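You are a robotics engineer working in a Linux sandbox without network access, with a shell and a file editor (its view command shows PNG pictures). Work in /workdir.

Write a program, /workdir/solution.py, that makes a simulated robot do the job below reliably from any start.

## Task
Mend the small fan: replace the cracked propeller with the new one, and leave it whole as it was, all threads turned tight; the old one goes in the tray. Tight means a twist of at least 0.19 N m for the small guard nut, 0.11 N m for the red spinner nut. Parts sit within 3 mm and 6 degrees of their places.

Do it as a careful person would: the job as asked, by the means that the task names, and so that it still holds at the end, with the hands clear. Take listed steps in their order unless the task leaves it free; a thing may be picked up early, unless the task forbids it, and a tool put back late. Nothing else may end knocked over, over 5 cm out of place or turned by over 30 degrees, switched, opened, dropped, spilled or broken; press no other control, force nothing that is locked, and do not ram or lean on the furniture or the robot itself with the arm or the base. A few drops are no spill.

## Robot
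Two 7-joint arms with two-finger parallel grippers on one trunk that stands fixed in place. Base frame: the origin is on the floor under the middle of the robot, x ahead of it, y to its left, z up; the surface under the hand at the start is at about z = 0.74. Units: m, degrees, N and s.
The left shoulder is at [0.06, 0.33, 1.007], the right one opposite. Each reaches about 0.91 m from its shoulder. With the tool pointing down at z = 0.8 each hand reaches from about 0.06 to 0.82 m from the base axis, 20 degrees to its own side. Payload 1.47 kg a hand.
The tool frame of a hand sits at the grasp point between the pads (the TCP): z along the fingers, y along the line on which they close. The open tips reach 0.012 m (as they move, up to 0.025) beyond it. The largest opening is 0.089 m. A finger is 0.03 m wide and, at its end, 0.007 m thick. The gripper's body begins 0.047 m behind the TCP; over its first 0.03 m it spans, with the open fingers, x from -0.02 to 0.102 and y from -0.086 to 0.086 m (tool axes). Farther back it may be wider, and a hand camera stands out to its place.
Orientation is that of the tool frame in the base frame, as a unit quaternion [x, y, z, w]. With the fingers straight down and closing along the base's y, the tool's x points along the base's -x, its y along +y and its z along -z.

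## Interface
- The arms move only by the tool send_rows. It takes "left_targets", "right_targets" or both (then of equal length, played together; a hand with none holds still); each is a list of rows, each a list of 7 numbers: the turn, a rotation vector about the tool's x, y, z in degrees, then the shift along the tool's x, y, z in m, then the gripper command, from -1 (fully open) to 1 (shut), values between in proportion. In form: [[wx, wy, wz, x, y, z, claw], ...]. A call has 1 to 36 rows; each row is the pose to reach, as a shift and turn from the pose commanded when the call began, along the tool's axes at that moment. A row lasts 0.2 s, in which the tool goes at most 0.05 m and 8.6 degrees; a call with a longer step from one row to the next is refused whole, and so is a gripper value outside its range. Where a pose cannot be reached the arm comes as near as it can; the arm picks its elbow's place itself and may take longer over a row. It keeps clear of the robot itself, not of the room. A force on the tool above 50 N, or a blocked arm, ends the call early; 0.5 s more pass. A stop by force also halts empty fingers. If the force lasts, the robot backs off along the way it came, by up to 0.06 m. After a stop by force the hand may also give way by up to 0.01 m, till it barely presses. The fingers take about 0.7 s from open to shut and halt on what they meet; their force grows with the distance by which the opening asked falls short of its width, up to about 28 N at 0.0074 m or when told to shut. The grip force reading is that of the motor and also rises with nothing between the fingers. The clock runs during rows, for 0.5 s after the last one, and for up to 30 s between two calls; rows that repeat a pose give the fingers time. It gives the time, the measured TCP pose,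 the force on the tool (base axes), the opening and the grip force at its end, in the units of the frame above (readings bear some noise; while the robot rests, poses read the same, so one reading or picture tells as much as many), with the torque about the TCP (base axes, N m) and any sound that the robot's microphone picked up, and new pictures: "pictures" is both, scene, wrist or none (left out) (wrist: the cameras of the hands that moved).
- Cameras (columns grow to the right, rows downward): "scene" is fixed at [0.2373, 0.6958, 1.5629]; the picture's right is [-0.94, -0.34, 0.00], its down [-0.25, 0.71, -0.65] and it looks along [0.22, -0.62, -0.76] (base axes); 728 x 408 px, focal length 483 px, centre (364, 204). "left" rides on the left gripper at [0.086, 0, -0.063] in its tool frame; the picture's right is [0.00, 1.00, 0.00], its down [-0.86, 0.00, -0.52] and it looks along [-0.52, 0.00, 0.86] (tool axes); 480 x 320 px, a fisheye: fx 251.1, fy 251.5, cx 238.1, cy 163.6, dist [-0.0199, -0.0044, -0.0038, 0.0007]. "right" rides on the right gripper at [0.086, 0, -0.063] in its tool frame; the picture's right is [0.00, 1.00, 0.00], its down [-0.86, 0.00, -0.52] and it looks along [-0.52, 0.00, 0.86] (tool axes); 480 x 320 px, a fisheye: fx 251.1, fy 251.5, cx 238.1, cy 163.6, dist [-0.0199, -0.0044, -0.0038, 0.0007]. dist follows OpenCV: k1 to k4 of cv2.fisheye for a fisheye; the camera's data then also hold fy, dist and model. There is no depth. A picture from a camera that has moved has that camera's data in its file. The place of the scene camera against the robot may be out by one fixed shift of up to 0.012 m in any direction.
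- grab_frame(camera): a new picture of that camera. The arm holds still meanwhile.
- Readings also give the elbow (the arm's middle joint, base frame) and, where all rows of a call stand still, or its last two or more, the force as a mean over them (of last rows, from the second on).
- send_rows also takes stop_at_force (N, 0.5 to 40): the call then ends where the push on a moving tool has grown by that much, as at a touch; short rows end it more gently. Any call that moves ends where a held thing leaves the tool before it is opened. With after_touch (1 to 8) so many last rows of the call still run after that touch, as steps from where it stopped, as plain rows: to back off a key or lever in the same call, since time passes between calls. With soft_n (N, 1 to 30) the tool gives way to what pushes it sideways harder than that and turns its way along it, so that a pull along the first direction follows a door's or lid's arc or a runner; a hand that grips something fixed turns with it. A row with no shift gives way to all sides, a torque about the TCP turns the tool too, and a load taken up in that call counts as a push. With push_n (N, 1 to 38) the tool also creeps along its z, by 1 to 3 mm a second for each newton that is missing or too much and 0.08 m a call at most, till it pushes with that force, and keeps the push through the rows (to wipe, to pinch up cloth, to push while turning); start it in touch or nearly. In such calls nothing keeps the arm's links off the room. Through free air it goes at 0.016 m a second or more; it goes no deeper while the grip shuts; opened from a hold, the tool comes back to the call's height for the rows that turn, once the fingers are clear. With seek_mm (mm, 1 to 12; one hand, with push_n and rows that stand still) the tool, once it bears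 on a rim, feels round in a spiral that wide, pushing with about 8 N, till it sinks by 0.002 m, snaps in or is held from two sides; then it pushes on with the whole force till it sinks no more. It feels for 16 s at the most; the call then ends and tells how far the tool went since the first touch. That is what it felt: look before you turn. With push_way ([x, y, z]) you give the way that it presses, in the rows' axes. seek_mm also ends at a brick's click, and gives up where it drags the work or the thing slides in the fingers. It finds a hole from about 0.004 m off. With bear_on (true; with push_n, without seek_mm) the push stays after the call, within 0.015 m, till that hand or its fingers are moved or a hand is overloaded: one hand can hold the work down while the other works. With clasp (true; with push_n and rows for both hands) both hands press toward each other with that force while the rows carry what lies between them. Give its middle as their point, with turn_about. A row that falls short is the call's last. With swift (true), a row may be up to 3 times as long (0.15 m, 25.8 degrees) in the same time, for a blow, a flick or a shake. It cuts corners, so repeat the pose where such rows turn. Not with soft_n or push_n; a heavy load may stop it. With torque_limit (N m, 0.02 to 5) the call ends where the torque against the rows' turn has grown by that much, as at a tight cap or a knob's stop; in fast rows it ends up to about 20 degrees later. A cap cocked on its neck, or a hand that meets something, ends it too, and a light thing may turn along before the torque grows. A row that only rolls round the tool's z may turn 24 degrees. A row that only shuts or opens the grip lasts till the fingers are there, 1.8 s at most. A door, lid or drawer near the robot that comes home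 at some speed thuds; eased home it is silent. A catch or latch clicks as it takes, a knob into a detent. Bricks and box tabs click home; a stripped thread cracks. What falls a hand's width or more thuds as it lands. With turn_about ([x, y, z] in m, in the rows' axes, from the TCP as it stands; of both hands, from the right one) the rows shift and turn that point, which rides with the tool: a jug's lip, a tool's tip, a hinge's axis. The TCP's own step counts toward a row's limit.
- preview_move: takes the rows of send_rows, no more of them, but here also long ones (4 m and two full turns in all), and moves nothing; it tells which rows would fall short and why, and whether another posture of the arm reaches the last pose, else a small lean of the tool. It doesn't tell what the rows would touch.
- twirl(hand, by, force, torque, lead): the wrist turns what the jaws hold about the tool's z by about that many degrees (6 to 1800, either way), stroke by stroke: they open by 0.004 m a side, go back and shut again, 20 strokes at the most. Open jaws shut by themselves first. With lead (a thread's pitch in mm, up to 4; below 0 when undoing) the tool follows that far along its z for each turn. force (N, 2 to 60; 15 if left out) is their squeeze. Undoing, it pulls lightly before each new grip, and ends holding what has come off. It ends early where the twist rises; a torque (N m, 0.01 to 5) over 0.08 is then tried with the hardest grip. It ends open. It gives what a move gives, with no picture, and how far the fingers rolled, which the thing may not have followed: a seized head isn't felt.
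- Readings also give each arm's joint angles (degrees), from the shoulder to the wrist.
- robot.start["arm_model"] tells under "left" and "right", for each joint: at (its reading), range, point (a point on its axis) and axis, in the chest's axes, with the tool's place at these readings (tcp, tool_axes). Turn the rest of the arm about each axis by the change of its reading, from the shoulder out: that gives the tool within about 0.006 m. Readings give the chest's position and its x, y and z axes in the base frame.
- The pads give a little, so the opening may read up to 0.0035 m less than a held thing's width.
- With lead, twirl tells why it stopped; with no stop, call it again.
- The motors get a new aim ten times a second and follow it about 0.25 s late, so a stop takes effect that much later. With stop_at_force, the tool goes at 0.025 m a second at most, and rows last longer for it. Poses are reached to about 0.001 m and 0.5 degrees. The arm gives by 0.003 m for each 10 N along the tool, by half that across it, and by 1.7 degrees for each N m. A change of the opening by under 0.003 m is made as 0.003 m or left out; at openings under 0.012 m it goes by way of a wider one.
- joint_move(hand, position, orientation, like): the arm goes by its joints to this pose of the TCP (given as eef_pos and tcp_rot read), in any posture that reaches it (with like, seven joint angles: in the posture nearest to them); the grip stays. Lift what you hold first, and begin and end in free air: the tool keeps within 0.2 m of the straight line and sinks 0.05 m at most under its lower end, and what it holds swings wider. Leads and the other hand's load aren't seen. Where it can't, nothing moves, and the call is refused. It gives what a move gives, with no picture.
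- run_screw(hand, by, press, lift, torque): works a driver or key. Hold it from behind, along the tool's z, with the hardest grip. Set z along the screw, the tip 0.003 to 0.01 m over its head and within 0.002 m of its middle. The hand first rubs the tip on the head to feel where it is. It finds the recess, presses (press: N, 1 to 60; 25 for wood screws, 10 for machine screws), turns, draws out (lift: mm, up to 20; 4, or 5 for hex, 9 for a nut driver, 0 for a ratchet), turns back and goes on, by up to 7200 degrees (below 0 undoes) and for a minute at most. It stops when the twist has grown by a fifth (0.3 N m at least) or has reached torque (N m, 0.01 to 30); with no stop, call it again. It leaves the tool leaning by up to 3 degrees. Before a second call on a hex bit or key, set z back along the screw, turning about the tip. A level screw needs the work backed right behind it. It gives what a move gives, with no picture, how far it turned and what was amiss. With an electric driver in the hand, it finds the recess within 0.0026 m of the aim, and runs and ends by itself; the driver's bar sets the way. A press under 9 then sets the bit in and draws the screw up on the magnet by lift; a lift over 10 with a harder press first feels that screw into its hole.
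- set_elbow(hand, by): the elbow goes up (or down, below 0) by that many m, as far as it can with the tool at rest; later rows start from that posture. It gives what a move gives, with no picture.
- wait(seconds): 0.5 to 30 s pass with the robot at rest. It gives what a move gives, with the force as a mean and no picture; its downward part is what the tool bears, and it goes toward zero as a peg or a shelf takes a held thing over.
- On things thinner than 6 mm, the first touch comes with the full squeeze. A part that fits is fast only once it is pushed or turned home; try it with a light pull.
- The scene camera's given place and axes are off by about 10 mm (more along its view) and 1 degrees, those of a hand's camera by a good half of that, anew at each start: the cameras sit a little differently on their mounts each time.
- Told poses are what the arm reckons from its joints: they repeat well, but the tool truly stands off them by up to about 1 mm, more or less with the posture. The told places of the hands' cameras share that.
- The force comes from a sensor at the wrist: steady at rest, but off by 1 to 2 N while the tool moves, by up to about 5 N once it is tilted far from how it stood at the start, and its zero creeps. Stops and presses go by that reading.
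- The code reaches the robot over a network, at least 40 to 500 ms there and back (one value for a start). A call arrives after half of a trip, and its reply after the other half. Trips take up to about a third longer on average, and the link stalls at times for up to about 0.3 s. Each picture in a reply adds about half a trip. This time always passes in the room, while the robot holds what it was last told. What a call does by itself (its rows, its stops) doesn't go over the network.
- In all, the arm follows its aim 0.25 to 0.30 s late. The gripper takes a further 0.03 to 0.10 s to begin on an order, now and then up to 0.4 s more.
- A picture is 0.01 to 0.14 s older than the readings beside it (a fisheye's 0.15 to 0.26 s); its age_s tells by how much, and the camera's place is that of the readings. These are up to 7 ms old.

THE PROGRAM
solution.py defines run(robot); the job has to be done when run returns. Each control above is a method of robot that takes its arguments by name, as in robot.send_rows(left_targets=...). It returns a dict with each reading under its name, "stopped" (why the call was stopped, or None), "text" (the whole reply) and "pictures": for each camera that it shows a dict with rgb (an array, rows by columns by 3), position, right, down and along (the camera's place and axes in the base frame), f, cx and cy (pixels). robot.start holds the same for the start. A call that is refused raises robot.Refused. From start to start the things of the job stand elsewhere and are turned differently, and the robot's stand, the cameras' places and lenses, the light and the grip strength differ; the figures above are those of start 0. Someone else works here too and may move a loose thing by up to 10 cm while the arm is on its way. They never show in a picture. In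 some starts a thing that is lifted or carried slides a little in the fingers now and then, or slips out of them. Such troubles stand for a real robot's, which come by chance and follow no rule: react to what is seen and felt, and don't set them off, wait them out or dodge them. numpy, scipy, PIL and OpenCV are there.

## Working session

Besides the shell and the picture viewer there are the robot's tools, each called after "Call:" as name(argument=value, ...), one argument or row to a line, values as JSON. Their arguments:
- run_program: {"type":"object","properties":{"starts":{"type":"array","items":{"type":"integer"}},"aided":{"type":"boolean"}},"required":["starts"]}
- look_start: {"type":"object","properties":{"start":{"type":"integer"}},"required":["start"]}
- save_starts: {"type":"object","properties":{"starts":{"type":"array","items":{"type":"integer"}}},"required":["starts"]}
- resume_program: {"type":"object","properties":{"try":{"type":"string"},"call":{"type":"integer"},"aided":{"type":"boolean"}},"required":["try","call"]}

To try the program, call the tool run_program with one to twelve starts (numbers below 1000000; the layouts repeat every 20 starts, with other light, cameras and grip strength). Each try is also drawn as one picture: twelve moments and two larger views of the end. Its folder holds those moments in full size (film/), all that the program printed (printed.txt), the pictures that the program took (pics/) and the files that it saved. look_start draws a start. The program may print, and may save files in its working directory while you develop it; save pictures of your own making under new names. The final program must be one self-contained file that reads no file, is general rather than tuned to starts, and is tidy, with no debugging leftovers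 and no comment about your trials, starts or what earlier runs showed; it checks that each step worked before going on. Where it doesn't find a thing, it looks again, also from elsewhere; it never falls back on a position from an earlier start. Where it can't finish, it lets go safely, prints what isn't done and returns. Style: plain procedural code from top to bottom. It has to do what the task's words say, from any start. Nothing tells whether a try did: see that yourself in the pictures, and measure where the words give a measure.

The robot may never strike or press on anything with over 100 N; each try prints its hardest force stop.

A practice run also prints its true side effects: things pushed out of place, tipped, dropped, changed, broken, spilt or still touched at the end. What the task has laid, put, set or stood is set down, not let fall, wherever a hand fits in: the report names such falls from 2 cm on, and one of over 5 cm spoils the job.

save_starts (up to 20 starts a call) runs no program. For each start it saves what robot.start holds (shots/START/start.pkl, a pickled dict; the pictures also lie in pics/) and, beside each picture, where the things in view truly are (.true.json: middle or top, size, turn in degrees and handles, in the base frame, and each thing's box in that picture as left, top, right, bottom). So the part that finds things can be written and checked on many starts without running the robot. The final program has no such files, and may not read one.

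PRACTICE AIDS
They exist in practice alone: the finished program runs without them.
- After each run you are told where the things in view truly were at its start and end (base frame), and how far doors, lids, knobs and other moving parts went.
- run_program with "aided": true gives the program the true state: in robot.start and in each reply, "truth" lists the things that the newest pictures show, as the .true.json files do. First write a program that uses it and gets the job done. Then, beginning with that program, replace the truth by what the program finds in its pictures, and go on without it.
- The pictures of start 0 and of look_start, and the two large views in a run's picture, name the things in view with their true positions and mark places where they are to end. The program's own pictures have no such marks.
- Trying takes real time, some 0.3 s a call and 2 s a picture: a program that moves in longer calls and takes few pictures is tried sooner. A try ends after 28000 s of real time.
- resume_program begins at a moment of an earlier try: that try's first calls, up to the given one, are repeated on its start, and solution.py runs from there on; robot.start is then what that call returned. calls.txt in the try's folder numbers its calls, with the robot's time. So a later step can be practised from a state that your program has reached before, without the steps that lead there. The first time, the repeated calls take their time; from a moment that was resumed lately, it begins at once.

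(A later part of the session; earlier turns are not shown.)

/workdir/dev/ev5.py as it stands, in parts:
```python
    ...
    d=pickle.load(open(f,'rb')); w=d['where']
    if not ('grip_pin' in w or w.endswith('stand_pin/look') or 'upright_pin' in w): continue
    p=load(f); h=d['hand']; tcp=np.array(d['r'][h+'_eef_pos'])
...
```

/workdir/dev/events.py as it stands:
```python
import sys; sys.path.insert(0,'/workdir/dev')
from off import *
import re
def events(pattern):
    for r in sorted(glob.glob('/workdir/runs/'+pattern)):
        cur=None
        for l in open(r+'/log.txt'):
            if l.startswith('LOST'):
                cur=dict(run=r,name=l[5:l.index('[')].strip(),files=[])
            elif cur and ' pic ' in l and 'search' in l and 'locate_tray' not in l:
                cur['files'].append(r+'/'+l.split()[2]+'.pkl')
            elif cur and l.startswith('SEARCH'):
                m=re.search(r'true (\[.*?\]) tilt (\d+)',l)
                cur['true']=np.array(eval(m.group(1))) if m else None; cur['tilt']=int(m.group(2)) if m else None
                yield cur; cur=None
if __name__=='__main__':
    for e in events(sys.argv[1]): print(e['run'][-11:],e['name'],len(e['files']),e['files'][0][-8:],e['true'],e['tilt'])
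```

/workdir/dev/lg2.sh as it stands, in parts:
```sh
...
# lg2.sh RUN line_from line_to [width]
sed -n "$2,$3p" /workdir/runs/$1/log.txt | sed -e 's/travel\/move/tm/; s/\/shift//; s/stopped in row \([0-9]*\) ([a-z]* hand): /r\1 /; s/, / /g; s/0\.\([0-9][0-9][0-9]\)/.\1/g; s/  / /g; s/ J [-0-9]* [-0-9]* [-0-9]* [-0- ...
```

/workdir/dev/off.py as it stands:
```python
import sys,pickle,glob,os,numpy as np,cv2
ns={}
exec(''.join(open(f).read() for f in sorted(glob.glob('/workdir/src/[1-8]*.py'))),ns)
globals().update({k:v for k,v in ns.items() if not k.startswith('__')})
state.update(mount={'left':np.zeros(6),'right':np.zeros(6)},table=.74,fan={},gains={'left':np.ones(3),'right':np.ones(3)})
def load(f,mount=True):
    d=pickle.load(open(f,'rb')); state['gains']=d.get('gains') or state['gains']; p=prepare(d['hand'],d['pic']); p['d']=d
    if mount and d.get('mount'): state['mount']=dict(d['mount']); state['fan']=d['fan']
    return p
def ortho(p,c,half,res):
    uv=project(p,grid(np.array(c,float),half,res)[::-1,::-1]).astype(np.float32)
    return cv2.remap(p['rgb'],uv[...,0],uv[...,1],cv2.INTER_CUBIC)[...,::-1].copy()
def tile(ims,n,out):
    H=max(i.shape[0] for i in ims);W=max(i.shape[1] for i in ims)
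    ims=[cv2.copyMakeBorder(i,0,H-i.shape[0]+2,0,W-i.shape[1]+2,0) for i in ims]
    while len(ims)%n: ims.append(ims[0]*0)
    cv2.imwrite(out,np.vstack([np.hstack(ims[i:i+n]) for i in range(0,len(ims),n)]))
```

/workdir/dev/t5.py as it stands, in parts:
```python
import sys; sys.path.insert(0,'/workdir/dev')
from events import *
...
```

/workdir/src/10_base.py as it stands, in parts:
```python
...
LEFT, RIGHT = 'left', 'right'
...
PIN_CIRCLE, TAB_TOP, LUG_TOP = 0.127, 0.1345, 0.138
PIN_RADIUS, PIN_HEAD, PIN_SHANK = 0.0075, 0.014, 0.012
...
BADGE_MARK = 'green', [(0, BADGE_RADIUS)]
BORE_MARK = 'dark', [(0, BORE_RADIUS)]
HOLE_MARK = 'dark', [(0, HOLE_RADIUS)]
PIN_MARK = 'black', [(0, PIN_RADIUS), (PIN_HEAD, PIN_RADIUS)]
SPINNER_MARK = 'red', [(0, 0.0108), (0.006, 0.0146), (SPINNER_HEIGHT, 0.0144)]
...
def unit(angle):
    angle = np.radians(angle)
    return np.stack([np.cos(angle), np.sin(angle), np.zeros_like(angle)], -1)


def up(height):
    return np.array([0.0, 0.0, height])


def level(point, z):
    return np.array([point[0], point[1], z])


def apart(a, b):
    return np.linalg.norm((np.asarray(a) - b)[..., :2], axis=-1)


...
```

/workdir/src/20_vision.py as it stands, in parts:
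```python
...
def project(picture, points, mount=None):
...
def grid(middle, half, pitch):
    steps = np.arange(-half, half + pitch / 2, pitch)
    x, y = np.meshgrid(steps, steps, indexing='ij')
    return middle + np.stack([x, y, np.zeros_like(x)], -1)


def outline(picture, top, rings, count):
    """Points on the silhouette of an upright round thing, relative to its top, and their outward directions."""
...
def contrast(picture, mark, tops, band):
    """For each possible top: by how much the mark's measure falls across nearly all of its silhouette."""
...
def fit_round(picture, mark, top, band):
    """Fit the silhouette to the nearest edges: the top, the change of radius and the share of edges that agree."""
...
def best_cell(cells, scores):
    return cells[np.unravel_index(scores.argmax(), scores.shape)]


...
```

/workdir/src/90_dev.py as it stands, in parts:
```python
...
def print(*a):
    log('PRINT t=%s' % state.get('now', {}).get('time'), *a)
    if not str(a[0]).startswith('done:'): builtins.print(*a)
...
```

```bash
cd /workdir; n=$(grep -n "does not stand" runs/033_start116/log.txt | head -1 | cut -d: -f1); sed -n "$((n-24)),$((n+62))p" runs/033_start116/log.txt | sed 's/park_pins\///; s/park_pin\///; s/stand_pin\///; s/insert_pin\//ins\//; s/recover_pin\//rec\//; s/ Tz [^ ]*//; s/ J [-0-9 ]*/ /; s/stopped in row//' | cut -c1-165
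```

```text
#93 t153.4 R let_go/set_fingers  p [0.3441, -0.1803, 0.7842] fac 89.4 tilt 0.4 F [0.3, 0.3, -0.2] w 0.0295 
#94 t155.1 R let_go/shift  p [0.3435, -0.1802, 0.8347] fac 89.5 tilt 0.4 F [0.2, 0.3, 0.2] w 0.0295 
#95 pic p025 right look
#96 t156.4 R grip_pin/set_fingers  p [0.3435, -0.1802, 0.8345] fac 89.5 tilt 0.4 F [0.2, 0.1, 0.0] w 0.0209 
#97 t158.1 R grip_pin/reach/move  p [0.3436, -0.1802, 1.0479] fac 89.5 tilt 0.2 F [0.7, -0.3, -0.2] w 0.0209 
#98 t163.3 R grip_pin/reach joint_move p [0.4579, -0.0486, 1.0485] fac -120.2 tilt 0.0 F [0.1, 0.3, -0.3] w 0.0209 
#99 t165.0 R grip_pin/sight/view_from/travel/move  p [0.4585, -0.0493, 0.9671] fac -119.7 tilt 0.2 F [-0.1, 0.2, -0.2] w 0.0209 
#100 pic p026 right grip_pin/sight/view_from/look
#101 t166.6 R grip_pin/move  p [0.4381, -0.0828, 0.9224] fac -120.3 tilt 0.1 F [-0.2, 0.4, 0.0] w 0.0209 
#102 t168.4 R grip_pin/lower/shift  p [0.4399, -0.0832, 0.9072] fac -120.1 tilt 0.1 F [0.0, 0.5, -0.1] w 0.0209 
#103 t170.3 R grip_pin/lower/shift  p [0.4377, -0.0825, 0.9018] fac -120.1 tilt 0.1 F [0.1, 0.3, 0.5] w 0.0209 [' 5 (right hand): TOUCH']
#104 t171.4 R grip_pin/set_fingers  p [0.4387, -0.0828, 0.9025] fac -120.2 tilt 0.3 F [2.6, -0.8, 0.8] w 0.0148 
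#105 t174.5 R shift  p [0.4386, -0.0836, 0.9378] fac -120.1 tilt 0.1 F [-0.3, 0.7, -0.3] w 0.0148 ['heard: pop']
#106 t179.6 R park_pin  p [0.3439, -0.2149, 0.8287] fac -110.1 tilt 0.4 F [0.1, 0.2, 0.1] w 0.0148 
#107 t180.8 R park_pin  p [0.3441, -0.2162, 0.8285] fac -90.2 tilt 0.2 F [0.4, 0.3, 0.0] w 0.0148 
#108 t182.1 R ins/move  p [0.3434, -0.2201, 0.8243] fac -90.3 tilt 0.2 F [-0.1, 0.4, -0.1] w 0.0148 
#109 pic p027 right ins/look
#110 t183.4 R ins/move  p [0.3447, -0.2194, 0.8102] fac -90.3 tilt 0.5 F [-0.2, 0.6, 0.4] w 0.0148 
#111 t184.9 R ins/feel_into/lower/shift  p [0.3449, -0.2194, 0.8005] fac -90.3 tilt 0.5 F [0.2, 0.4, 0.0] w 0.0148 
#112 t188.0 R ins/feel_into/lower/shift  p [0.3445, -0.2197, 0.7903] fac -90.3 tilt 0.5 F [0.0, 0.1, -0.1] w 0.0148 
#113 t189.9 R touch/shift  p [0.3445, -0.2198, 0.7845] fac -90.3 tilt 0.5 F [0.0, 0.4, 0.0] w 0.0148 [' 6 (right hand): TOUCH']
#114 t191.0 R let_go/set_fingers  p [0.3445, -0.2199, 0.7845] fac -90.3 tilt 0.5 F [0.3, 0.3, 0.0] w 0.0295 
#115 t192.7 R let_go/shift  p [0.3447, -0.2199, 0.8344] fac -90.3 tilt 0.5 F [0.3, 0.3, -0.3] w 0.0295 
#116 pic p028 right look
PRINT t=192.7 a pin does not stand in the block; trying again
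#117 t195.6 R put_back/shift  p [0.3441, -0.2204, 0.8846] fac -90.3 tilt 0.5 F [-0.1, 0.2, -0.4] w 0.0295 
#118 t196.9 R rec/upright_pin/set_fingers  p [0.3442, -0.2203, 0.8846] fac -90.3 tilt 0.5 F [0.0, 0.4, -0.3] w 0.0596 
#119 t198.3 R rec/upright_pin/reach/move  p [0.3444, -0.2204, 1.0475] fac -90.3 tilt 0.5 F [0.3, 0.4, 0.0] w 0.0596 
#120 t199.4 R rec/upright_pin/reach joint_move p [0.3439, -0.2163, 1.0486] fac -90.3 tilt 0.2 F [-0.1, 0.4, -0.2] w 0.0596 
#121 t200.7 R rec/upright_pin/view_from/travel/move  p [0.3445, -0.156, 0.9876] fac -90.3 tilt 0.4 F [0.2, 0.7, 0.0] w 0.0596 
#122 t202.6 R rec/upright_pin/view_from/travel/move  p [0.3442, -0.156, 0.8639] fac -90.4 tilt 0.1 F [0.2, 0.4, -0.1] w 0.0596 
#123 pic p029 right rec/upright_pin/view_from/look
#124 t204.9 R rec/upright_pin/view_from/travel/move  p [0.3432, -0.2312, 0.989] fac -90.4 tilt 0.3 F [-0.2, 0.8, -0.2] w 0.0596 
#125 t206.8 R rec/upright_pin/view_from/travel/move  p [0.3438, -0.2305, 0.8384] fac -90.4 tilt 0.2 F [0.2, 0.7, -0.3] w 0.0596 
#126 pic p030 right rec/upright_pin/view_from/look
PRINT t=206.8 done: upright pin [0.3445, -0.2137, 0.7614] -5.104899883270264 -5.927199840545654
#127 t208.3 R rec/take_from_block/grip_pin/set_fingers  p [0.3438, -0.2306, 0.8385] fac -90.3 tilt 0.2 F [0.0, 0.7, -0.2] w 0.0209 
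#128 t210.0 R rec/take_from_block/grip_pin/reach/move  p [0.3434, -0.2299, 1.0482] fac -90.3 tilt 0.3 F [0.2, 0.5, -0.1] w 0.0209 
#129 t211.0 R rec/take_from_block/grip_pin/reach joint_move p [0.3449, -0.1784, 1.0485] fac -90.3 tilt 0.1 F [0.3, 0.0, -0.2] w 0.0209 
#130 t213.3 R rec/take_from_block/grip_pin/sight/view_from/travel/move  p [0.345, -0.1787, 0.841] fac -90.3 tilt 0.2 F [0.2, 0.5, -0.4] w 0.0209 
#131 pic p031 right rec/take_from_block/grip_pin/sight/view_from/look
#132 t214.8 R rec/take_from_block/grip_pin/move  p [0.3446, -0.2175, 0.795] fac -90.3 tilt 0.3 F [0.0, 0.4, -0.5] w 0.0209 
#133 t216.9 R rec/take_from_block/grip_pin/lower/shift  p [0.3438, -0.2169, 0.7811] fac -90.3 tilt 0.3 F [0.1, 0.5, 0.3] w 0.0209 [' 6 (right hand): TOUCH']
#134 t217.9 R rec/take_from_block/grip_pin/set_fingers  p [0.3441, -0.2169, 0.7816] fac -90.3 tilt 0.4 F [0.6, 0.6, 1.5] w 0.0148 
#135 t219.4 R rec/take_from_block/shift  p [0.3433, -0.2171, 0.8009] fac -90.3 tilt 0.3 F [-0.5, 0.5, -0.3] w 0.0148 
#136 t220.9 R rec/ins/move  p [0.3439, -0.2194, 0.8295] fac -90.3 tilt 0.0 F [0.0, 0.3, -0.5] w 0.0148 
#137 pic p032 right rec/ins/look
#138 t222.2 R rec/ins/move  p [0.3452, -0.2197, 0.815] fac -90.3 tilt 0.0 F [0.0, 0.4, -0.3] w 0.0148 
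#139 t223.7 R rec/ins/feel_into/lower/shift  p [0.3442, -0.2202, 0.8065] fac -90.3 tilt 0.0 F [-0.3, 0.3, -0.2] w 0.0148 
#140 t226.8 R rec/ins/feel_into/lower/shift  p [0.3442, -0.2201, 0.7952] fac -90.3 tilt 0.0 F [-0.2, 0.7, -0.2] w 0.0148 
#141 t228.2 R rec/touch/shift  p [0.3446, -0.22, 0.7932] fac -90.3 tilt 0.0 F [0.2, 0.5, -0.2] w 0.0148 [' 4 (right hand): TOUCH']
#142 t229.3 R rec/let_go/set_fingers  p [0.3447, -0.22, 0.7932] fac -90.3 tilt 0.0 F [0.1, 0.4, 0.0] w 0.0295 
#143 t231.0 R rec/let_go/shift  p [0.3439, -0.2202, 0.8433] fac -90.3 tilt 0.0 F [0.1, 0.7, -0.3] w 0.0295 
#144 pic p033 right rec/look
PRINT t=231.0 a pin does not stand in the block; trying again
#145 t233.9 R put_back/shift  p [0.3442, -0.2201, 0.8933] fac -90.3 tilt 0.0 F [-0.1, 0.3, 0.0] w 0.0295 
#146 t235.0 R rec/upright_pin/set_fingers  p [0.3442, -0.2201, 0.8931] fac -90.3 tilt 0.0 F [-0.1, 0.5, -0.1] w 0.0596 
#147 t236.5 R rec/upright_pin/reach/move  p [0.3438, -0.2205, 1.0476] fac -90.3 tilt 0.2 F [0.0, 0.8, -0.3] w 0.0596 
#148 t237.4 R rec/upright_pin/reach joint_move p [0.3444, -0.2157, 1.0482] fac -90.3 tilt 0.0 F [-0.2, 0.6, -0.1] w 0.0596 
#149 t238.7 R rec/upright_pin/view_from/travel/move  p [0.344, -0.1563, 0.9881] fac -90.2 tilt 0.2 F [0.2, 0.5, 0.1] w 0.0596 
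#150 t240.5 R rec/upright_pin/view_from/travel/move  p [0.3441, -0.1558, 0.864] fac -90.3 tilt 0.0 F [-0.2, 0.7, -0.1] w 0.0596 
#151 pic p034 right rec/upright_pin/view_from/look
#152 t242.7 R rec/upright_pin/view_from/travel/move  p [0.3434, -0.2314, 0.9878] fac -90.2 tilt 0.2 F [-0.5, 0.4, -0.2] w 0.0596 
#153 t244.5 R rec/upright_pin/view_from/travel/move  p [0.3431, -0.2316, 0.8396] fac -90.8 tilt 0.1 F [-0.2, 0.4, -0.3] w 0.0596 
#154 pic p035 right rec/upright_pin/view_from/look
LOST pin [-0.1603, -0.251, 0.1043]
#155 t246.1 R rec/search/search/locate_tray/survey/set_fingers  p [0.3432, -0.2316, 0.8397] fac -90.8 tilt 0.1 F [-0.2, 0.5, -0.2] w 0.0887 
#156 t247.8 R rec/search/search/locate_tray/survey/reach/move  p [0.3438, -0.2309, 1.048] fac -90.8 tilt 0.2 F [-0.3, 0.4, -0.6] w 0.0887 
#157 t250.7 R rec/search/search/locate_tray/survey/reach joint_move p [0.5544, -0.269, 1.0994] fac -0.3 tilt 0.3 F [-0.1, 0.7, -0.2] w 0.0887 
#158 pic p036 right rec/search/search/locate_tray/survey/look_/look
#159 t251.8 R rec/search/search/views_round/set_fingers  p [0.5544, -0.2691, 1.0993] fac 0.2 tilt 0.3 F [-0.1, 0.7, -0.3] w 0.0887 
#160 t253.4 R rec/search/search/views_round/reach joint_move p [0.3902, -0.2026, 1.0483] fac 21.0 tilt 0.2 F [-0.2, 0.6, -0.1] w 0.0887 
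#161 pic p037 right rec/search/search/views_round/look_/look
#162 t256.3 R rec/search/search/views_round/reach joint_move p [0.3174, -0.1772, 1.0481] fac 121.3 tilt 0.3 F [-0.3, 0.4, -0.1] w 0.0887 
#163 pic p038 right rec/search/search/views_round/look_/look
#164 t261.0 R rec/search/search/views_round/reach joint_move p [0.3539, -0.2692, 1.0483] fac -78.8 tilt 0.0 F [-0.1, 0.7, -0.3] w 0.0887 
#165 pic p039 right rec/search/search/views_round/look_/look
#166 t263.9 R rec/search/search/views_round/reach joint_move p [0.2691, -0.2488, 1.0483] fac 21.2 tilt 0.1 F [0.1, 0.8, -0.1] w 0.0887 
#167 pic p040 right rec/search/search/views_round/look_/look
#168 t267.4 R rec/search/search/views_round/reach joint_move p [0.2301, -0.1811, 1.048] fac 161.1 tilt 0.1 F [-0.1, 0.3, -0.3] w 0.0887 
#169 pic p041 right rec/search/search/views_round/look_/look
#170 t273.2 R rec/search/search/views_round/reach joint_move p [0.2865, -0.3251, 1.0482] fac -118.8 tilt 0.1 F [0.0, 0.4, -0.2] w 0.0887 
#171 pic p042 right rec/search/search/views_round/look_/look
PRINT t=273.2 done: search pin 0.9926999807357788 [0.3469, -0.2022, 0.7612]
SEARCH pin true [-0.1582, -0.2378, 0.024] tilt 90 err [0.0009, 0.0048, -0.0028]
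#172 t274.3 R rec/turn_small/spot_for_turning/survey/set_fingers  p [0.2865, -0.325, 1.0482] fac -118.7 tilt 0.1 F [-0.2, 0.4, -0.2] w 0.0887 
#173 t277.4 R rec/turn_small/spot_for_turning/survey/reach joint_move p [0.5544, -0.2688, 1.0995] fac 0.0 tilt 0.1 F [-0.2, 0.4, -0.4] w 0.0887 
```

```bash
cd /workdir; cat > dev/t6.py <<'E'
import sys; sys.path.insert(0,'/workdir/dev')
from off import *
ims=[];im2=[]
for n in (25,28,29,30,31):
    p=load(f'runs/033_start116/p{n:03d}.pkl'); top=p['d']['holes'][1 if n==25 else 2]+up(PIN_HEAD)
    u,v=np.int32(project(p,top)); cut=lambda a: cv2.resize(cv2.copyMakeBorder(a,70,70,70,70,0)[v:v+140,u:u+140],None,fx=2,fy=2,interpolation=cv2.INTER_CUBIC)
    im=cut(p['rgb'][...,::-1].copy())
    for q in (project(p,outline(p,top,PIN_MARK[1],16)[0]+top)-[u-70,v-70])*2: cv2.circle(im,np.int32(q).tolist(),1,(0,255,0),-1)
    ims.append(im); im2.append(cv2.cvtColor(cut(np.uint8(np.clip((p['black']+7)*80,0,255))),cv2.COLOR_GRAY2BGR))
    for m in('dark','black'):
        mk=(m,PIN_MARK[1]); tops=grid(top,.005,.0015); s=contrast(p,mk,tops,.0025); t,g,a=fit_round(p,mk,best_cell(tops,s),.0025)
        print(n,m,round(float(s.max()),2),((t-top)*1000).round(1),round(g*1000,2),round(a,2))
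tile(ims+im2,5,'v.png'); print(p['d']['gains'])
E
python dev/t6.py
```

```text
25 dark 1.11 [-0.6  0.2  0. ] -1.36 0.96
25 black 1.18 [-0.6  0.3  0. ] -1.51 0.96
28 dark 0.31 [-0.  -4.5  0. ] 0.0 0.46
28 black 0.49 [ 0.1 -4.1  0. ] 0.34 0.44
29 dark 0.92 [0.5 0.9 0. ] -0.75 0.94
29 black 1.18 [0.5 0.9 0. ] -1.03 0.94
30 dark 0.32 [-0.1 -4.1  0. ] 0.02 0.46
30 black 0.52 [ 0.1 -3.4  0. ] 0.28 0.44
31 dark 0.95 [0.3 0.2 0. ] -0.96 0.98
31 black 0.93 [ 0.3 -0.   0. ] -1.01 0.98
{'left': array([0.95376428, 1.00090329, 1.06195039]), 'right': array([0.9769978 , 0.99046957, 1.04151702])}
```

View /workdir/v.png

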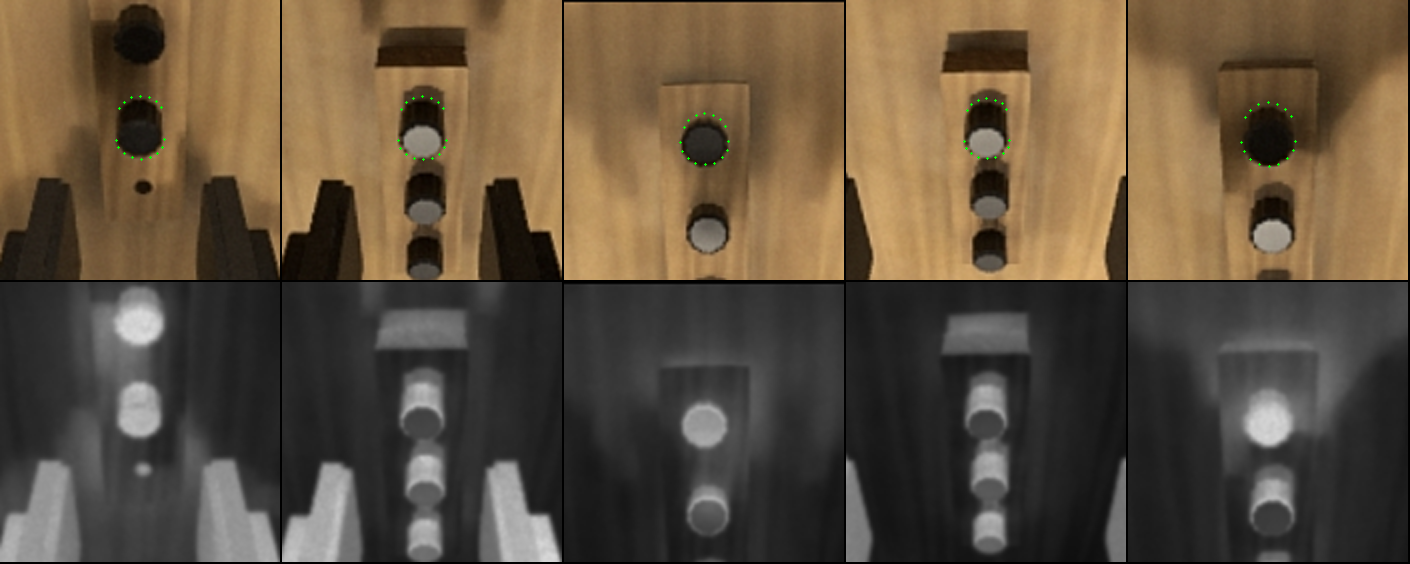

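```bash
cd /workdir; cat > dev/t7.py <<'E'
import sys; sys.path.insert(0,'/workdir/dev')
from off import *
res={}
def fit(p,mark,guess,half):
    radius=np.max(mark[1],0)[1]; band=min(.0025,.6*radius); tops=grid(guess,half,.6*band); s=contrast(p,mark,tops,band)
    t,g,a=fit_round(p,mark,best_cell(tops,s),band); return t,g,a,s.max()
for f in sorted(glob.glob('/workdir/runs/0[23][35-9]*/p*.pkl')):
    d=pickle.load(open(f,'rb')); w=d['where']; h=d['hand']
    if not d['truth'] or len(d['fan'])<2: continue
    tcp=np.array(d['r'][h+'_eef_pos']); fan=d['fan'][h]; T=lambda n:[np.array(t['centre']) for t in d['truth'] if n in t['name'] and t['tilt']<3]
    if 'grip_pin' in w or w.endswith('stand_pin/look'):
        q=Rotation.from_quat(d['r'][h+'_tcp_rot']); tgt=tcp+q.apply([.035 if 'grip_pin' in w else 0,0,.08]); C=T('guard pin')
        if not C: continue
        c=min(C,key=lambda c:apart(c,tgt))
        if apart(c,tgt)>.02 or min(abs(c[2]-.757),abs(c[2]-.876))>.002: continue
        top=level(c,fan[2]+(.1485 if c[2]>.8 else .030)); k='lug' if c[2]>.8 else 'block' if 'grip_pin' in w else 'check'; m=PIN_MARK
    elif 'fit_spinner' in w and 'sight' in w and T('spinner'): top=level(T('spinner')[0],fan[2]+.018); k='spinner'; m=SPINNER_MARK
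    elif 'sight' in w and 'fit_new' in w and T('new prop'): top=level(T('new prop')[0],fan[2]+.034); k='new'; m=BORE_MARK
    elif 'check_tray/sight' in w and T('cracked'): top=level(T('cracked')[0],fan[2]+.038); k='old'; m=BORE_MARK
    elif 'sight' in w and 'fit_guard' in w and T('front guard'):
        c=T('front guard')[0]
        if abs(c[2]-.77)>.002: continue
        top=level(c,fan[2]+.06); k='badge'; m=BADGE_MARK
    elif 'insert_pin' in w:
        C=list(d['holes'])+[fan+PIN_CIRCLE*unit(a)+up(TAB_TOP) for a in d['lugs']]; top=min(C,key=lambda c:apart(c,tcp)); k='hole_lug' if top[2]>.8 else 'hole_block'; m=HOLE_MARK
    else: continue
    p=load(f); t,g,a,s=fit(p,m,top,.008 if m in(PIN_MARK,HOLE_MARK) else .018)
    res.setdefault(k,[]).append((a,apart(t,top)*1000,s,f[14:-4]))
for k,v in res.items():
    A=np.array([x[:3] for x in v]); print(k,len(v),'agree',np.percentile(A[:,0],[0,2,10,50]).round(2),'err',np.percentile(A[:,1],[50,90,98,100]).round(1))
    print('   ',[(round(float(x[0]),2),round(float(x[1]),1)) for x in sorted(v)[:9]], 'worst',[(round(float(x[0]),2),round(float(x[1]),1)) for x in sorted(v,key=lambda x:-x[1])[:3]])
E
python dev/t7.py
```

```text
Traceback (most recent call last):
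  File "/workdir/dev/t7.py", line 25, in <module>
    C=list(d['holes'])+[fan+PIN_CIRCLE*unit(a)+up(TAB_TOP) for a in d['lugs']]; top=min(C,key=lambda c:apart(c,tcp)); k='hole_lug' if top[2]>.8 else 'hole_block'; m=HOLE_MARK
           ~^^^^^^^^^
KeyError: 'holes'
```

```bash
cd /workdir; for s in 109 112 113 114 115 116; do echo == $s; grep -E "^SEARCH front|done: (search front|grab)|did not get|cannot get|no room" runs/033_start$s/log.txt | sed 's/PRINT t=[0-9.]* //; s/done: //; s/front guard//; s/\([0-9]\.[0-9][0-9]\)[0-9]\{6,\}/\1/g; s/; trying again//' | awk '/^search/{s=$2; next} /^SEARCH/{printf "\n%s sc %s", substr($0,8), s; next} {printf " | %s", $0}' | cut -c1-210 | head -14; echo; done
```

```text
== 109

 true [0.055, 0.1242, 0.106] tilt 50 err [0.0001, 0.0219, -0.0122] sc 0.78 | grab -0.0031 left 267.4353 [-0.0298, -0.6646, -0.7466]
 true [0.063, 0.1162, 0.107] tilt 53 err [0.0026, 0.0225, -0.0082] sc 0.88 | grab -0.0036 left 262.7754 [-0.0941, -0.742, -0.6637]
 true [0.076, 0.1172, 0.103] tilt 47 err [0.0002, 0.0229, -0.0092] sc 0.95 | grab -0.0032 left 259.5341 [-0.1208, -0.6542, -0.7466]
 true [0.091, 0.1212, 0.1] tilt 44 err [0.0019, 0.0231, -0.0062] sc 0.99 | grab -0.0033 left 255.286 [-0.169, -0.6434, -0.7466]
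 true [0.105, 0.1242, 0.098] tilt 42 err [0.0041, 0.0224, -0.0092] sc 1.04 | grab -0.003 left 251.3893 [-0.1901, -0.5644, -0.8033]
 true [0.121, 0.1242, 0.097] tilt 40 err [0.005, 0.0216, -0.0082] sc 1.03 | grab -0.0031 left 247.2 [-0.2308, -0.549, -0.8033]
 true [-0.002, 0.5882, 0.066] tilt 19 err [-0.0141, -0.0024, -0.0022] sc 1.13 | grab -0.0021 left -70.3864 [0.106, -0.2975, -0.9488] | the fingers did not get the fallen 
 true [-0.002, 0.5882, 0.066] tilt 19 err [-0.0141, -0.0054, -0.0022] sc 1.12 | grab -0.0024 left 253.6219 [-0.089, -0.303, -0.9488]
 true [0.009, 0.0012, 0.163] tilt 3 err [-0.0086, 0.0021, -0.0042] sc 1.13 | grab -0.0 left -45.0 [0.0, 0.0, -1.0]
 true [-0.006, -0.0048, 0.163] tilt 2 err [0.0064, 0.0051, 0.0008] sc 1.12 | grab -0.0 left -45.0 [0.0, 0.0, -1.0] | there is no room for the 
 true [0.005, 0.0092, 0.163] tilt 2 err [-0.0046, -0.0089, 0.0008] sc 1.13 | grab -0.0 left -45.0 [0.0, 0.0, -1.0]

== 112

 true [0.0232, 0.1481, 0.1] tilt 44 err [-0.006, 0.0166, -0.0057] sc 0.79 | grab -0.0031 left -78.1219 [0.1369, -0.651, -0.7466]
 true [0.0242, 0.1471, 0.1] tilt 44 err [-0.0087, 0.02, -0.0057] sc 1.04 | grab -0.0031 left -77.4555 [0.1445, -0.6494, -0.7466]
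 true [0.0252, 0.1451, 0.1] tilt 45 err [-0.0087, 0.0206, -0.0057] sc 1.06 | grab -0.0031 left -77.8449 [0.1401, -0.6503, -0.7466]
 true [0.0352, 0.1441, 0.104] tilt 49 err [-0.003, 0.0223, -0.0047] sc 0.92 | grab -0.0036 left -83.122 [0.0896, -0.7426, -0.6637] | the fingers did not get the fallen 
 true [0.0322, 0.1201, 0.107] tilt 50 err [-0.006, 0.0223, -0.0077] sc 0.91 | grab -0.0039 left 241.3773 [-0.3583, -0.6566, -0.6637]
 true [0.0252, 0.1221, 0.107] tilt 50 err [-0.0082, 0.0248, -0.0077] sc 0.92 | grab -0.0035 left -78.7825 [0.1455, -0.7337, -0.6637]
 true [0.0322, 0.1131, 0.109] tilt 52 err [-0.0042, 0.0241, -0.0097] sc 0.79 | grab -0.0035 left -83.7424 [0.0815, -0.7435, -0.6637]
 true [0.0402, 0.1151, 0.111] tilt 57 err [-0.0027, 0.0247, -0.0117] sc 0.94 | grab -0.0036 left -87.2268 [0.0362, -0.7471, -0.6637] | the fingers did not get the fallen 
 true [0.0392, 0.1151, 0.111] tilt 57 err [-0.0017, 0.0247, -0.0117] sc 0.76 | grab -0.0039 left 236.7732 [-0.4099, -0.6257, -0.6637]

== 113

 true [0.0532, 0.2892, 0.03] tilt 180 err [-0.0042, 0.0113, -0.0435] sc 1.07
 true [0.0022, 0.0082, 0.163] tilt 2 err [-0.0052, -0.0082, 0.0005] sc 1.01 | grab -0.0001 left -45.0 [0.0, 0.0, -1.0]
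 true [0.0282, 0.2532, 0.03] tilt 0 err [0.0, -0.0081, -0.0015] sc 1.06 | grab 0.012 left -15.0 [0.0, 0.0, -1.0]
 true [0.0262, 0.3072, 0.03] tilt 0 err [0.0, -0.0098, -0.0015] sc 1.07 | grab 0.0119 left -0.0 [0.0, 0.0, -1.0]
 true [-0.0058, 0.0062, 0.167] tilt 0 err [0.005, -0.009, -0.0035] sc 1.00 | grab -0.0001 left -45.0 [0.0, 0.0, -1.0]
 true [0.0732, 0.2112, 0.03] tilt 180 err [-0.0056, -0.004, -0.0485] sc 1.03
 true [0.0522, 0.2412, 0.03] tilt 180 err [-0.0086, -0.0073, -0.0435] sc 1.01
 true [0.0022, -0.0008, 0.165] tilt 3 err [-0.0022, 0.0098, -0.0015] sc 1.00 | grab -0.0001 left -30.0 [0.0, 0.0, -1.0]
 true [0.0112, 0.2612, 0.03] tilt 0 err [0.2065, -0.111, 0.0435] sc 0.42 | grab -0.0026 left 232.5124 [-0.1313, -0.3693, -0.92] | the fingers did not get the fallen 
 true [0.0112, 0.2612, 0.03] tilt 0 err [0.2065, -0.111, 0.0435] sc 0.41 | grab -0.003 left 195.0883 [-0.0834, -0.2146, -0.9731] | the fingers did not get the fallen 
 true [0.0112, 0.2612, 0.03] tilt 0 err [0.2065, -0.108, 0.0435] sc 0.41 | grab -0.0126 left 233.0464 [-0.1281, -0.3712, -0.9197] | the fingers did not get the fallen 
 true [0.0112, 0.2612, 0.03] tilt 0 err [0.2065, -0.111, 0.0435] sc 0.40 | grab -0.013 left 195.0883 [-0.0834, -0.2146, -0.9731] | the fingers did not get the fallen 
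 true [0.0112, 0.2612, 0.03] tilt 0 err None sc 0.38

== 114

 true [-0.061, 0.2008, 0.101] tilt 33 err [-0.0158, 0.013, -0.0073] sc 1.01 | grab -0.0027 left -52.2656 [0.4071, -0.5261, -0.7466]
 true [-0.061, 0.5128, 0.03] tilt 0 err None sc 0.37
 true [-0.061, 0.5128, 0.03] tilt 0 err None sc 0.34
 true [-0.061, 0.5128, 0.03] tilt 0 err None sc 0.37
 true [-0.061, 0.5128, 0.03] tilt 0 err None sc 0.37
 true [-0.061, 0.5128, 0.03] tilt 0 err None sc 0.39
 true [-0.061, 0.5128, 0.03] tilt 0 err None sc 0.375
 true [-0.061, 0.5128, 0.03] tilt 0 err None sc 0.38
 true [-0.061, 0.5128, 0.03] tilt 0 err None sc 0.38

== 115

 true [0.0305, 0.2754, 0.035] tilt 168 err [-0.0051, 0.0046, -0.0481] sc 0.95
 true [-0.0005, 0.0034, 0.163] tilt 2 err [0.0005, -0.0094, 0.0009] sc 1.07 | grab -0.0 left -30.0 [0.0, 0.0, -1.0]
 true [-0.0045, 0.0084, 0.16] tilt 0 err [0.006, -0.0076, -0.0011] sc 1.07 | grab -0.0 left -30.0 [0.0, 0.0, -1.0]
 true [-0.0465, 0.2614, 0.037] tilt 4 err [0.0042, -0.007, -0.0031] sc 1.12 | grab 0.0119 left -0.0 [0.0, 0.0, -1.0]
 true [-0.0655, 0.2114, 0.09] tilt 37 err [0.0028, 0.0132, -0.0011] sc 0.79 | grab -0.0027 left -56.3891 [0.3297, -0.496, -0.8033]
 true [-0.0465, 0.2114, 0.091] tilt 38 err [0.0048, 0.0129, -0.0021] sc 0.99 | grab -0.0027 left -61.4634 [0.2845, -0.5232, -0.8033] | the fingers did not get the fallen 
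 true [-0.0315, 0.2034, 0.092] tilt 39 err [0.0078, 0.0149, -0.0081] sc 0.79 | grab -0.0029 left 258.1936 [-0.109, -0.5214, -0.8463]

== 116
 | grab -0.0052 right 90.0 [0.0, 0.0, -1.0]
 true [-0.0092, 0.1302, 0.124] tilt 33 err [-0.0138, 0.0184, -0.0058] sc 0.91 | grab -0.0034 left -62.6564 [0.3491, -0.6752, -0.6498]
 true [0.0278, 0.1432, 0.104] tilt 42 err [-0.0073, 0.0201, -0.0058] sc 0.93 | grab -0.0035 left -78.7253 [0.1462, -0.7335, -0.6637]
 true [0.0318, 0.1402, 0.105] tilt 46 err [-0.0064, 0.0219, -0.0068] sc 0.96 | grab -0.0036 left -80.4838 [0.1237, -0.7377, -0.6637] | the fingers did not get the fallen 
 true [0.0418, 0.1302, 0.106] tilt 52 err [-0.0014, 0.0229, -0.0078] sc 0.88 | grab -0.004 left 237.6181 [-0.4006, -0.6317, -0.6637]
 true [0.0138, -0.0028, 0.165] tilt 2 err [-0.0095, 0.0005, 0.0032] sc 0.95 | grab -0.0 left -30.0 [0.0, 0.0, -1.0]
 true [0.0838, 0.1532, 0.094] tilt 41 err [-0.0013, 0.0182, -0.0008] sc 0.93 | grab -0.0033 left 262.5642 [-0.0861, -0.6597, -0.7466]
 true [0.0978, 0.1492, 0.094] tilt 40 err [0.0009, 0.017, -0.0008] sc 0.96 | grab -0.0034 left 257.5252 [-0.1437, -0.6495, -0.7466]
 true [0.1008, 0.1462, 0.094] tilt 40 err [0.0029, 0.0178, -0.0058] sc 1.04 | grab -0.0031 left 255.912 [-0.145, -0.5777, -0.8033]
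 true [0.1068, 0.1442, 0.093] tilt 40 err [0.0003, 0.0175, 0.0002] sc 1.03 | grab -0.0034 left 254.6916 [-0.1756, -0.6416, -0.7466]
 true [0.1098, 0.1432, 0.093] tilt 40 err [0.0032, 0.0181, -0.0048] sc 1.06 | grab -0.0031 left 253.1826 [-0.1723, -0.5701, -0.8033]
 true [0.0028, 0.0032, 0.165] tilt 3 err [-0.0075, 0.0005, -0.0018] sc 0.95 | grab -0.0 left -30.0 [0.0, 0.0, -1.0]
 true [0.0808, 0.1392, 0.096] tilt 43 err [0.0007, 0.018, -0.0028] sc 0.78 | grab -0.0034 left 260.8706 [-0.1056, -0.6568, -0.7466]
 true [0.0048, 0.0072, 0.163] tilt 3 err [-0.0095, -0.0035, 0.0002] sc 0.97 | grab -0.0 left -30.0 [0.0, 0.0, -1.0]
```

```bash
cd /workdir; f() { sed 's/recover_guard\///; s/grab_flat\///; s/ Tz [^ ]*//; s/ J [-0-9 ]*/ /; s/stopped in row//' | cut -c1-170; }; grep -E "grab/(shift|set_f|lift)|set_down|lay/" runs/033_start109/log.txt | grep -v take_guard_off | head -7 | f; echo;  grep -E "grab/(shift|set_f|lift)|set_down|lay/" runs/033_start115/log.txt | grep -v take_guard_off | tail -24 | f; echo; grep -E "grab/(shift|set_f|lift)|set_down|lay/" runs/033_start114/log.txt | grep -v take_guard_off | head -8 | f
cat > dev/t6.py <<'E'
import sys; sys.path.insert(0,'/workdir/dev')
from events import *
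ims=[]
for e in list(events('033_start109'))[:1]+list(events('033_start115'))[4:5]:
    for f in [e['files'][i] for i in(0,3,5)]:
        p=load(f); c=e['true']+level(p['d']['fan'][LEFT],.74)
        u,v=np.int32(project(p,c)); im=cv2.copyMakeBorder(p['rgb'],120,120,120,120,0)[v:v+240,u:u+240,::-1]
        ims.append(cv2.resize(im,None,fx=2,fy=2,interpolation=cv2.INTER_CUBIC))
tile(ims,3,'v.png')
E
python dev/t6.py
```

```text
#153 t294.9 L grab/set_fingers  p [0.4191, 0.2432, 1.0487] fac 114.5 tilt 0.2 F [-0.4, 0.4, 0.2] w 0.0656 
#156 t305.9 L grab/shift  p [0.5118, 0.1312, 0.9247] fac -92.9 tilt 41.7 F [-0.5, 0.6, 0.5] w 0.0656 
#157 t311.4 L grab/shift  p [0.5114, 0.0912, 0.8796] fac -93.0 tilt 41.7 F [-0.2, 1.4, 0.6] w 0.066 [' 23 (left hand): TOUCH']
#158 t312.4 L grab/shift  p [0.5114, 0.091, 0.881] fac -93.0 tilt 41.7 F [-0.1, 0.5, 0.3] w 0.0656 
#159 t314.1 L grab/set_fingers  p [0.5087, 0.0938, 0.8867] fac -92.6 tilt 42.5 F [-11.8, 8.1, 14.0] w 0.0084 
#160 t315.2 L grab/lift/shift  p [0.5116, 0.1025, 0.8941] fac -92.5 tilt 41.8 F [-0.6, 0.6, 0.1] w 0.0 [' 3 (left hand): the held thing left the tool; the commanded pose 
#181 t360.6 L grab/set_fingers  p [0.464, 0.2131, 1.0487] fac 113.1 tilt 0.0 F [-0.4, 0.8, 0.4] w 0.066 

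#374 t839.2 L set_down/let_go/shift  p [0.5266, 0.4128, 0.8469] fac 0.1 tilt 0.5 F [-0.6, 0.2, -0.4] w 0.0498 
#413 t921.7 L grab/set_fingers  p [0.5131, 0.268, 1.0493] fac 122.4 tilt 0.3 F [-0.1, -0.1, -0.1] w 0.0661 
#416 t932.9 L grab/shift  p [0.5152, 0.2956, 0.9237] fac -56.5 tilt 36.7 F [-1.4, -0.1, -1.9] w 0.0661 
#417 t938.9 L grab/shift  p [0.5378, 0.261, 0.872] fac -56.5 tilt 36.7 F [-1.0, 0.0, -1.0] w 0.0661 [' 24 (left hand): TOUCH']
#418 t940.1 L grab/shift  p [0.5366, 0.2616, 0.8726] fac -56.5 tilt 36.7 F [-1.3, -0.1, -2.4] w 0.0661 
#419 t942.5 L grab/set_fingers  p [0.5388, 0.2629, 0.8806] fac -56.3 tilt 37.2 F [-1.2, -0.1, -2.1] w 0.0 [' 1 (left hand): the held thing left the tool; the commanded po
#440 t989.7 L grab/set_fingers  p [0.4583, 0.3519, 1.0487] fac 132.0 tilt 0.1 F [0.0, -0.1, 0.2] w 0.0657 
#443 t1000.7 L grab/shift  p [0.5394, 0.2968, 0.9247] fac -61.5 tilt 36.8 F [-1.3, -0.1, -2.3] w 0.0657 
#444 t1006.5 L grab/shift  p [0.558, 0.2623, 0.872] fac -61.5 tilt 36.8 F [-1.4, -0.3, -2.1] w 0.0657 [' 24 (left hand): TOUCH']
#445 t1007.6 L grab/shift  p [0.558, 0.2622, 0.8734] fac -61.5 tilt 36.8 F [-1.3, -0.2, -2.0] w 0.0657 
#446 t1009.7 L grab/set_fingers  p [0.559, 0.2645, 0.8777] fac -61.5 tilt 37.1 F [-2.9, 1.6, 3.9] w 0.0 
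#447 t1011.9 L grab/set_fingers  p [0.5588, 0.2647, 0.8775] fac -61.5 tilt 37.1 F [-1.6, -0.2, -2.0] w 0.0661 
#448 t1016.1 L grab/shift  p [0.539, 0.2989, 1.0102] fac -61.5 tilt 37.1 F [-1.0, 0.0, -2.4] w 0.0661 
#468 t1061.0 L grab/set_fingers  p [0.4587, 0.3522, 1.0493] fac 132.1 tilt 0.1 F [-0.2, -0.1, 0.0] w 0.0661 
#471 t1073.2 L grab/shift  p [0.5895, 0.2902, 0.9222] fac -101.9 tilt 32.4 F [-1.8, -0.1, -1.9] w 0.0661 
#472 t1079.2 L grab/shift  p [0.5825, 0.2555, 0.867] fac -101.9 tilt 32.5 F [-2.6, 0.9, -0.9] w 0.0661 [' 24 (left hand): TOUCH']
#473 t1080.5 L grab/shift  p [0.5823, 0.2554, 0.8684] fac -101.9 tilt 32.4 F [-1.7, 0.2, -2.2] w 0.0661 
#474 t1082.6 L grab/set_fingers  p [0.5826, 0.2561, 0.8701] fac -101.9 tilt 32.5 F [-1.9, 0.8, 1.8] w 0.0403 
#475 t1085.7 L grab/lift/shift  p [0.5901, 0.2923, 0.9281] fac -102.2 tilt 32.3 F [-1.9, 0.3, -3.2] w 0.0403 
#476 t1088.8 L set_down/carry/travel/move  p [0.5261, 0.4102, 1.0492] fac -102.0 tilt 0.5 F [0.1, 0.0, -1.2] w 0.0403 
#477 t1091.6 L set_down/carry/travel/move  p [0.5266, 0.4108, 0.8665] fac -102.0 tilt 0.3 F [-0.2, 0.3, -1.2] w 0.0403 
#478 t1095.8 L set_down/touch/shift  p [0.527, 0.4107, 0.8286] fac -102.0 tilt 0.3 F [-0.1, 0.3, -1.1] w 0.0399 [' 16 (left hand): TOUCH']
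#479 t1097.2 L set_down/let_go/set_fingers  p [0.5272, 0.4106, 0.8288] fac -102.1 tilt 0.3 F [-0.1, 0.0, 0.1] w 0.0505 
#480 t1098.8 L set_down/let_go/shift  p [0.5268, 0.4109, 0.8638] fac -102.0 tilt 0.3 F [-0.1, 0.0, -0.1] w 0.0505 

#156 t267.8 L grab/set_fingers  p [0.3736, 0.2464, 1.0489] fac 111.2 tilt 0.1 F [0.0, 0.2, -0.2] w 0.0655 
#159 t277.4 L grab/shift  p [0.345, 0.1359, 0.9246] fac -52.1 tilt 41.6 F [-0.2, 1.8, -0.5] w 0.0655 
#160 t283.2 L grab/shift  p [0.3726, 0.1002, 0.8753] fac -52.1 tilt 41.6 F [-0.2, 1.9, -0.6] w 0.0655 [' 24 (left hand): TOUCH']
#161 t284.1 L grab/shift  p [0.3727, 0.1004, 0.8765] fac -52.1 tilt 41.6 F [0.0, 1.9, -0.3] w 0.0655 
#162 t285.9 L grab/set_fingers  p [0.373, 0.1005, 0.8779] fac -52.2 tilt 41.9 F [-1.6, 2.8, 3.3] w 0.0396 
#163 t288.6 L grab/lift/shift  p [0.3445, 0.137, 0.9289] fac -52.2 tilt 41.7 F [0.1, 1.7, -2.1] w 0.0396 
#164 t291.9 L set_down/carry/travel/move  p [0.3812, 0.3883, 1.049] fac -52.1 tilt 0.3 F [0.3, 0.1, -1.4] w 0.0396 
#165 t294.4 L set_down/carry/travel/move  p [0.3819, 0.3879, 0.8647] fac -52.1 tilt 0.4 F [0.3, 0.2, -1.9] w 0.0396 Traceback (most recent call last):
  File "/workdir/dev/t6.py", line 8, in <module>
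    ims.append(cv2.resize(im,None,fx=2,fy=2,interpolation=cv2.INTER_CUBIC))
               ~~~~~~~~~~^^^^^^^^^^^^^^^^^^^^^^^^^^^^^^^^^^^^^^^^^^^^^^^^^
cv2.error: OpenCV(4.12.0) /io/opencv/modules/imgproc/src/resize.cpp:4208: error: (-215:Assertion failed) !ssize.empty() in function 'resize'
```

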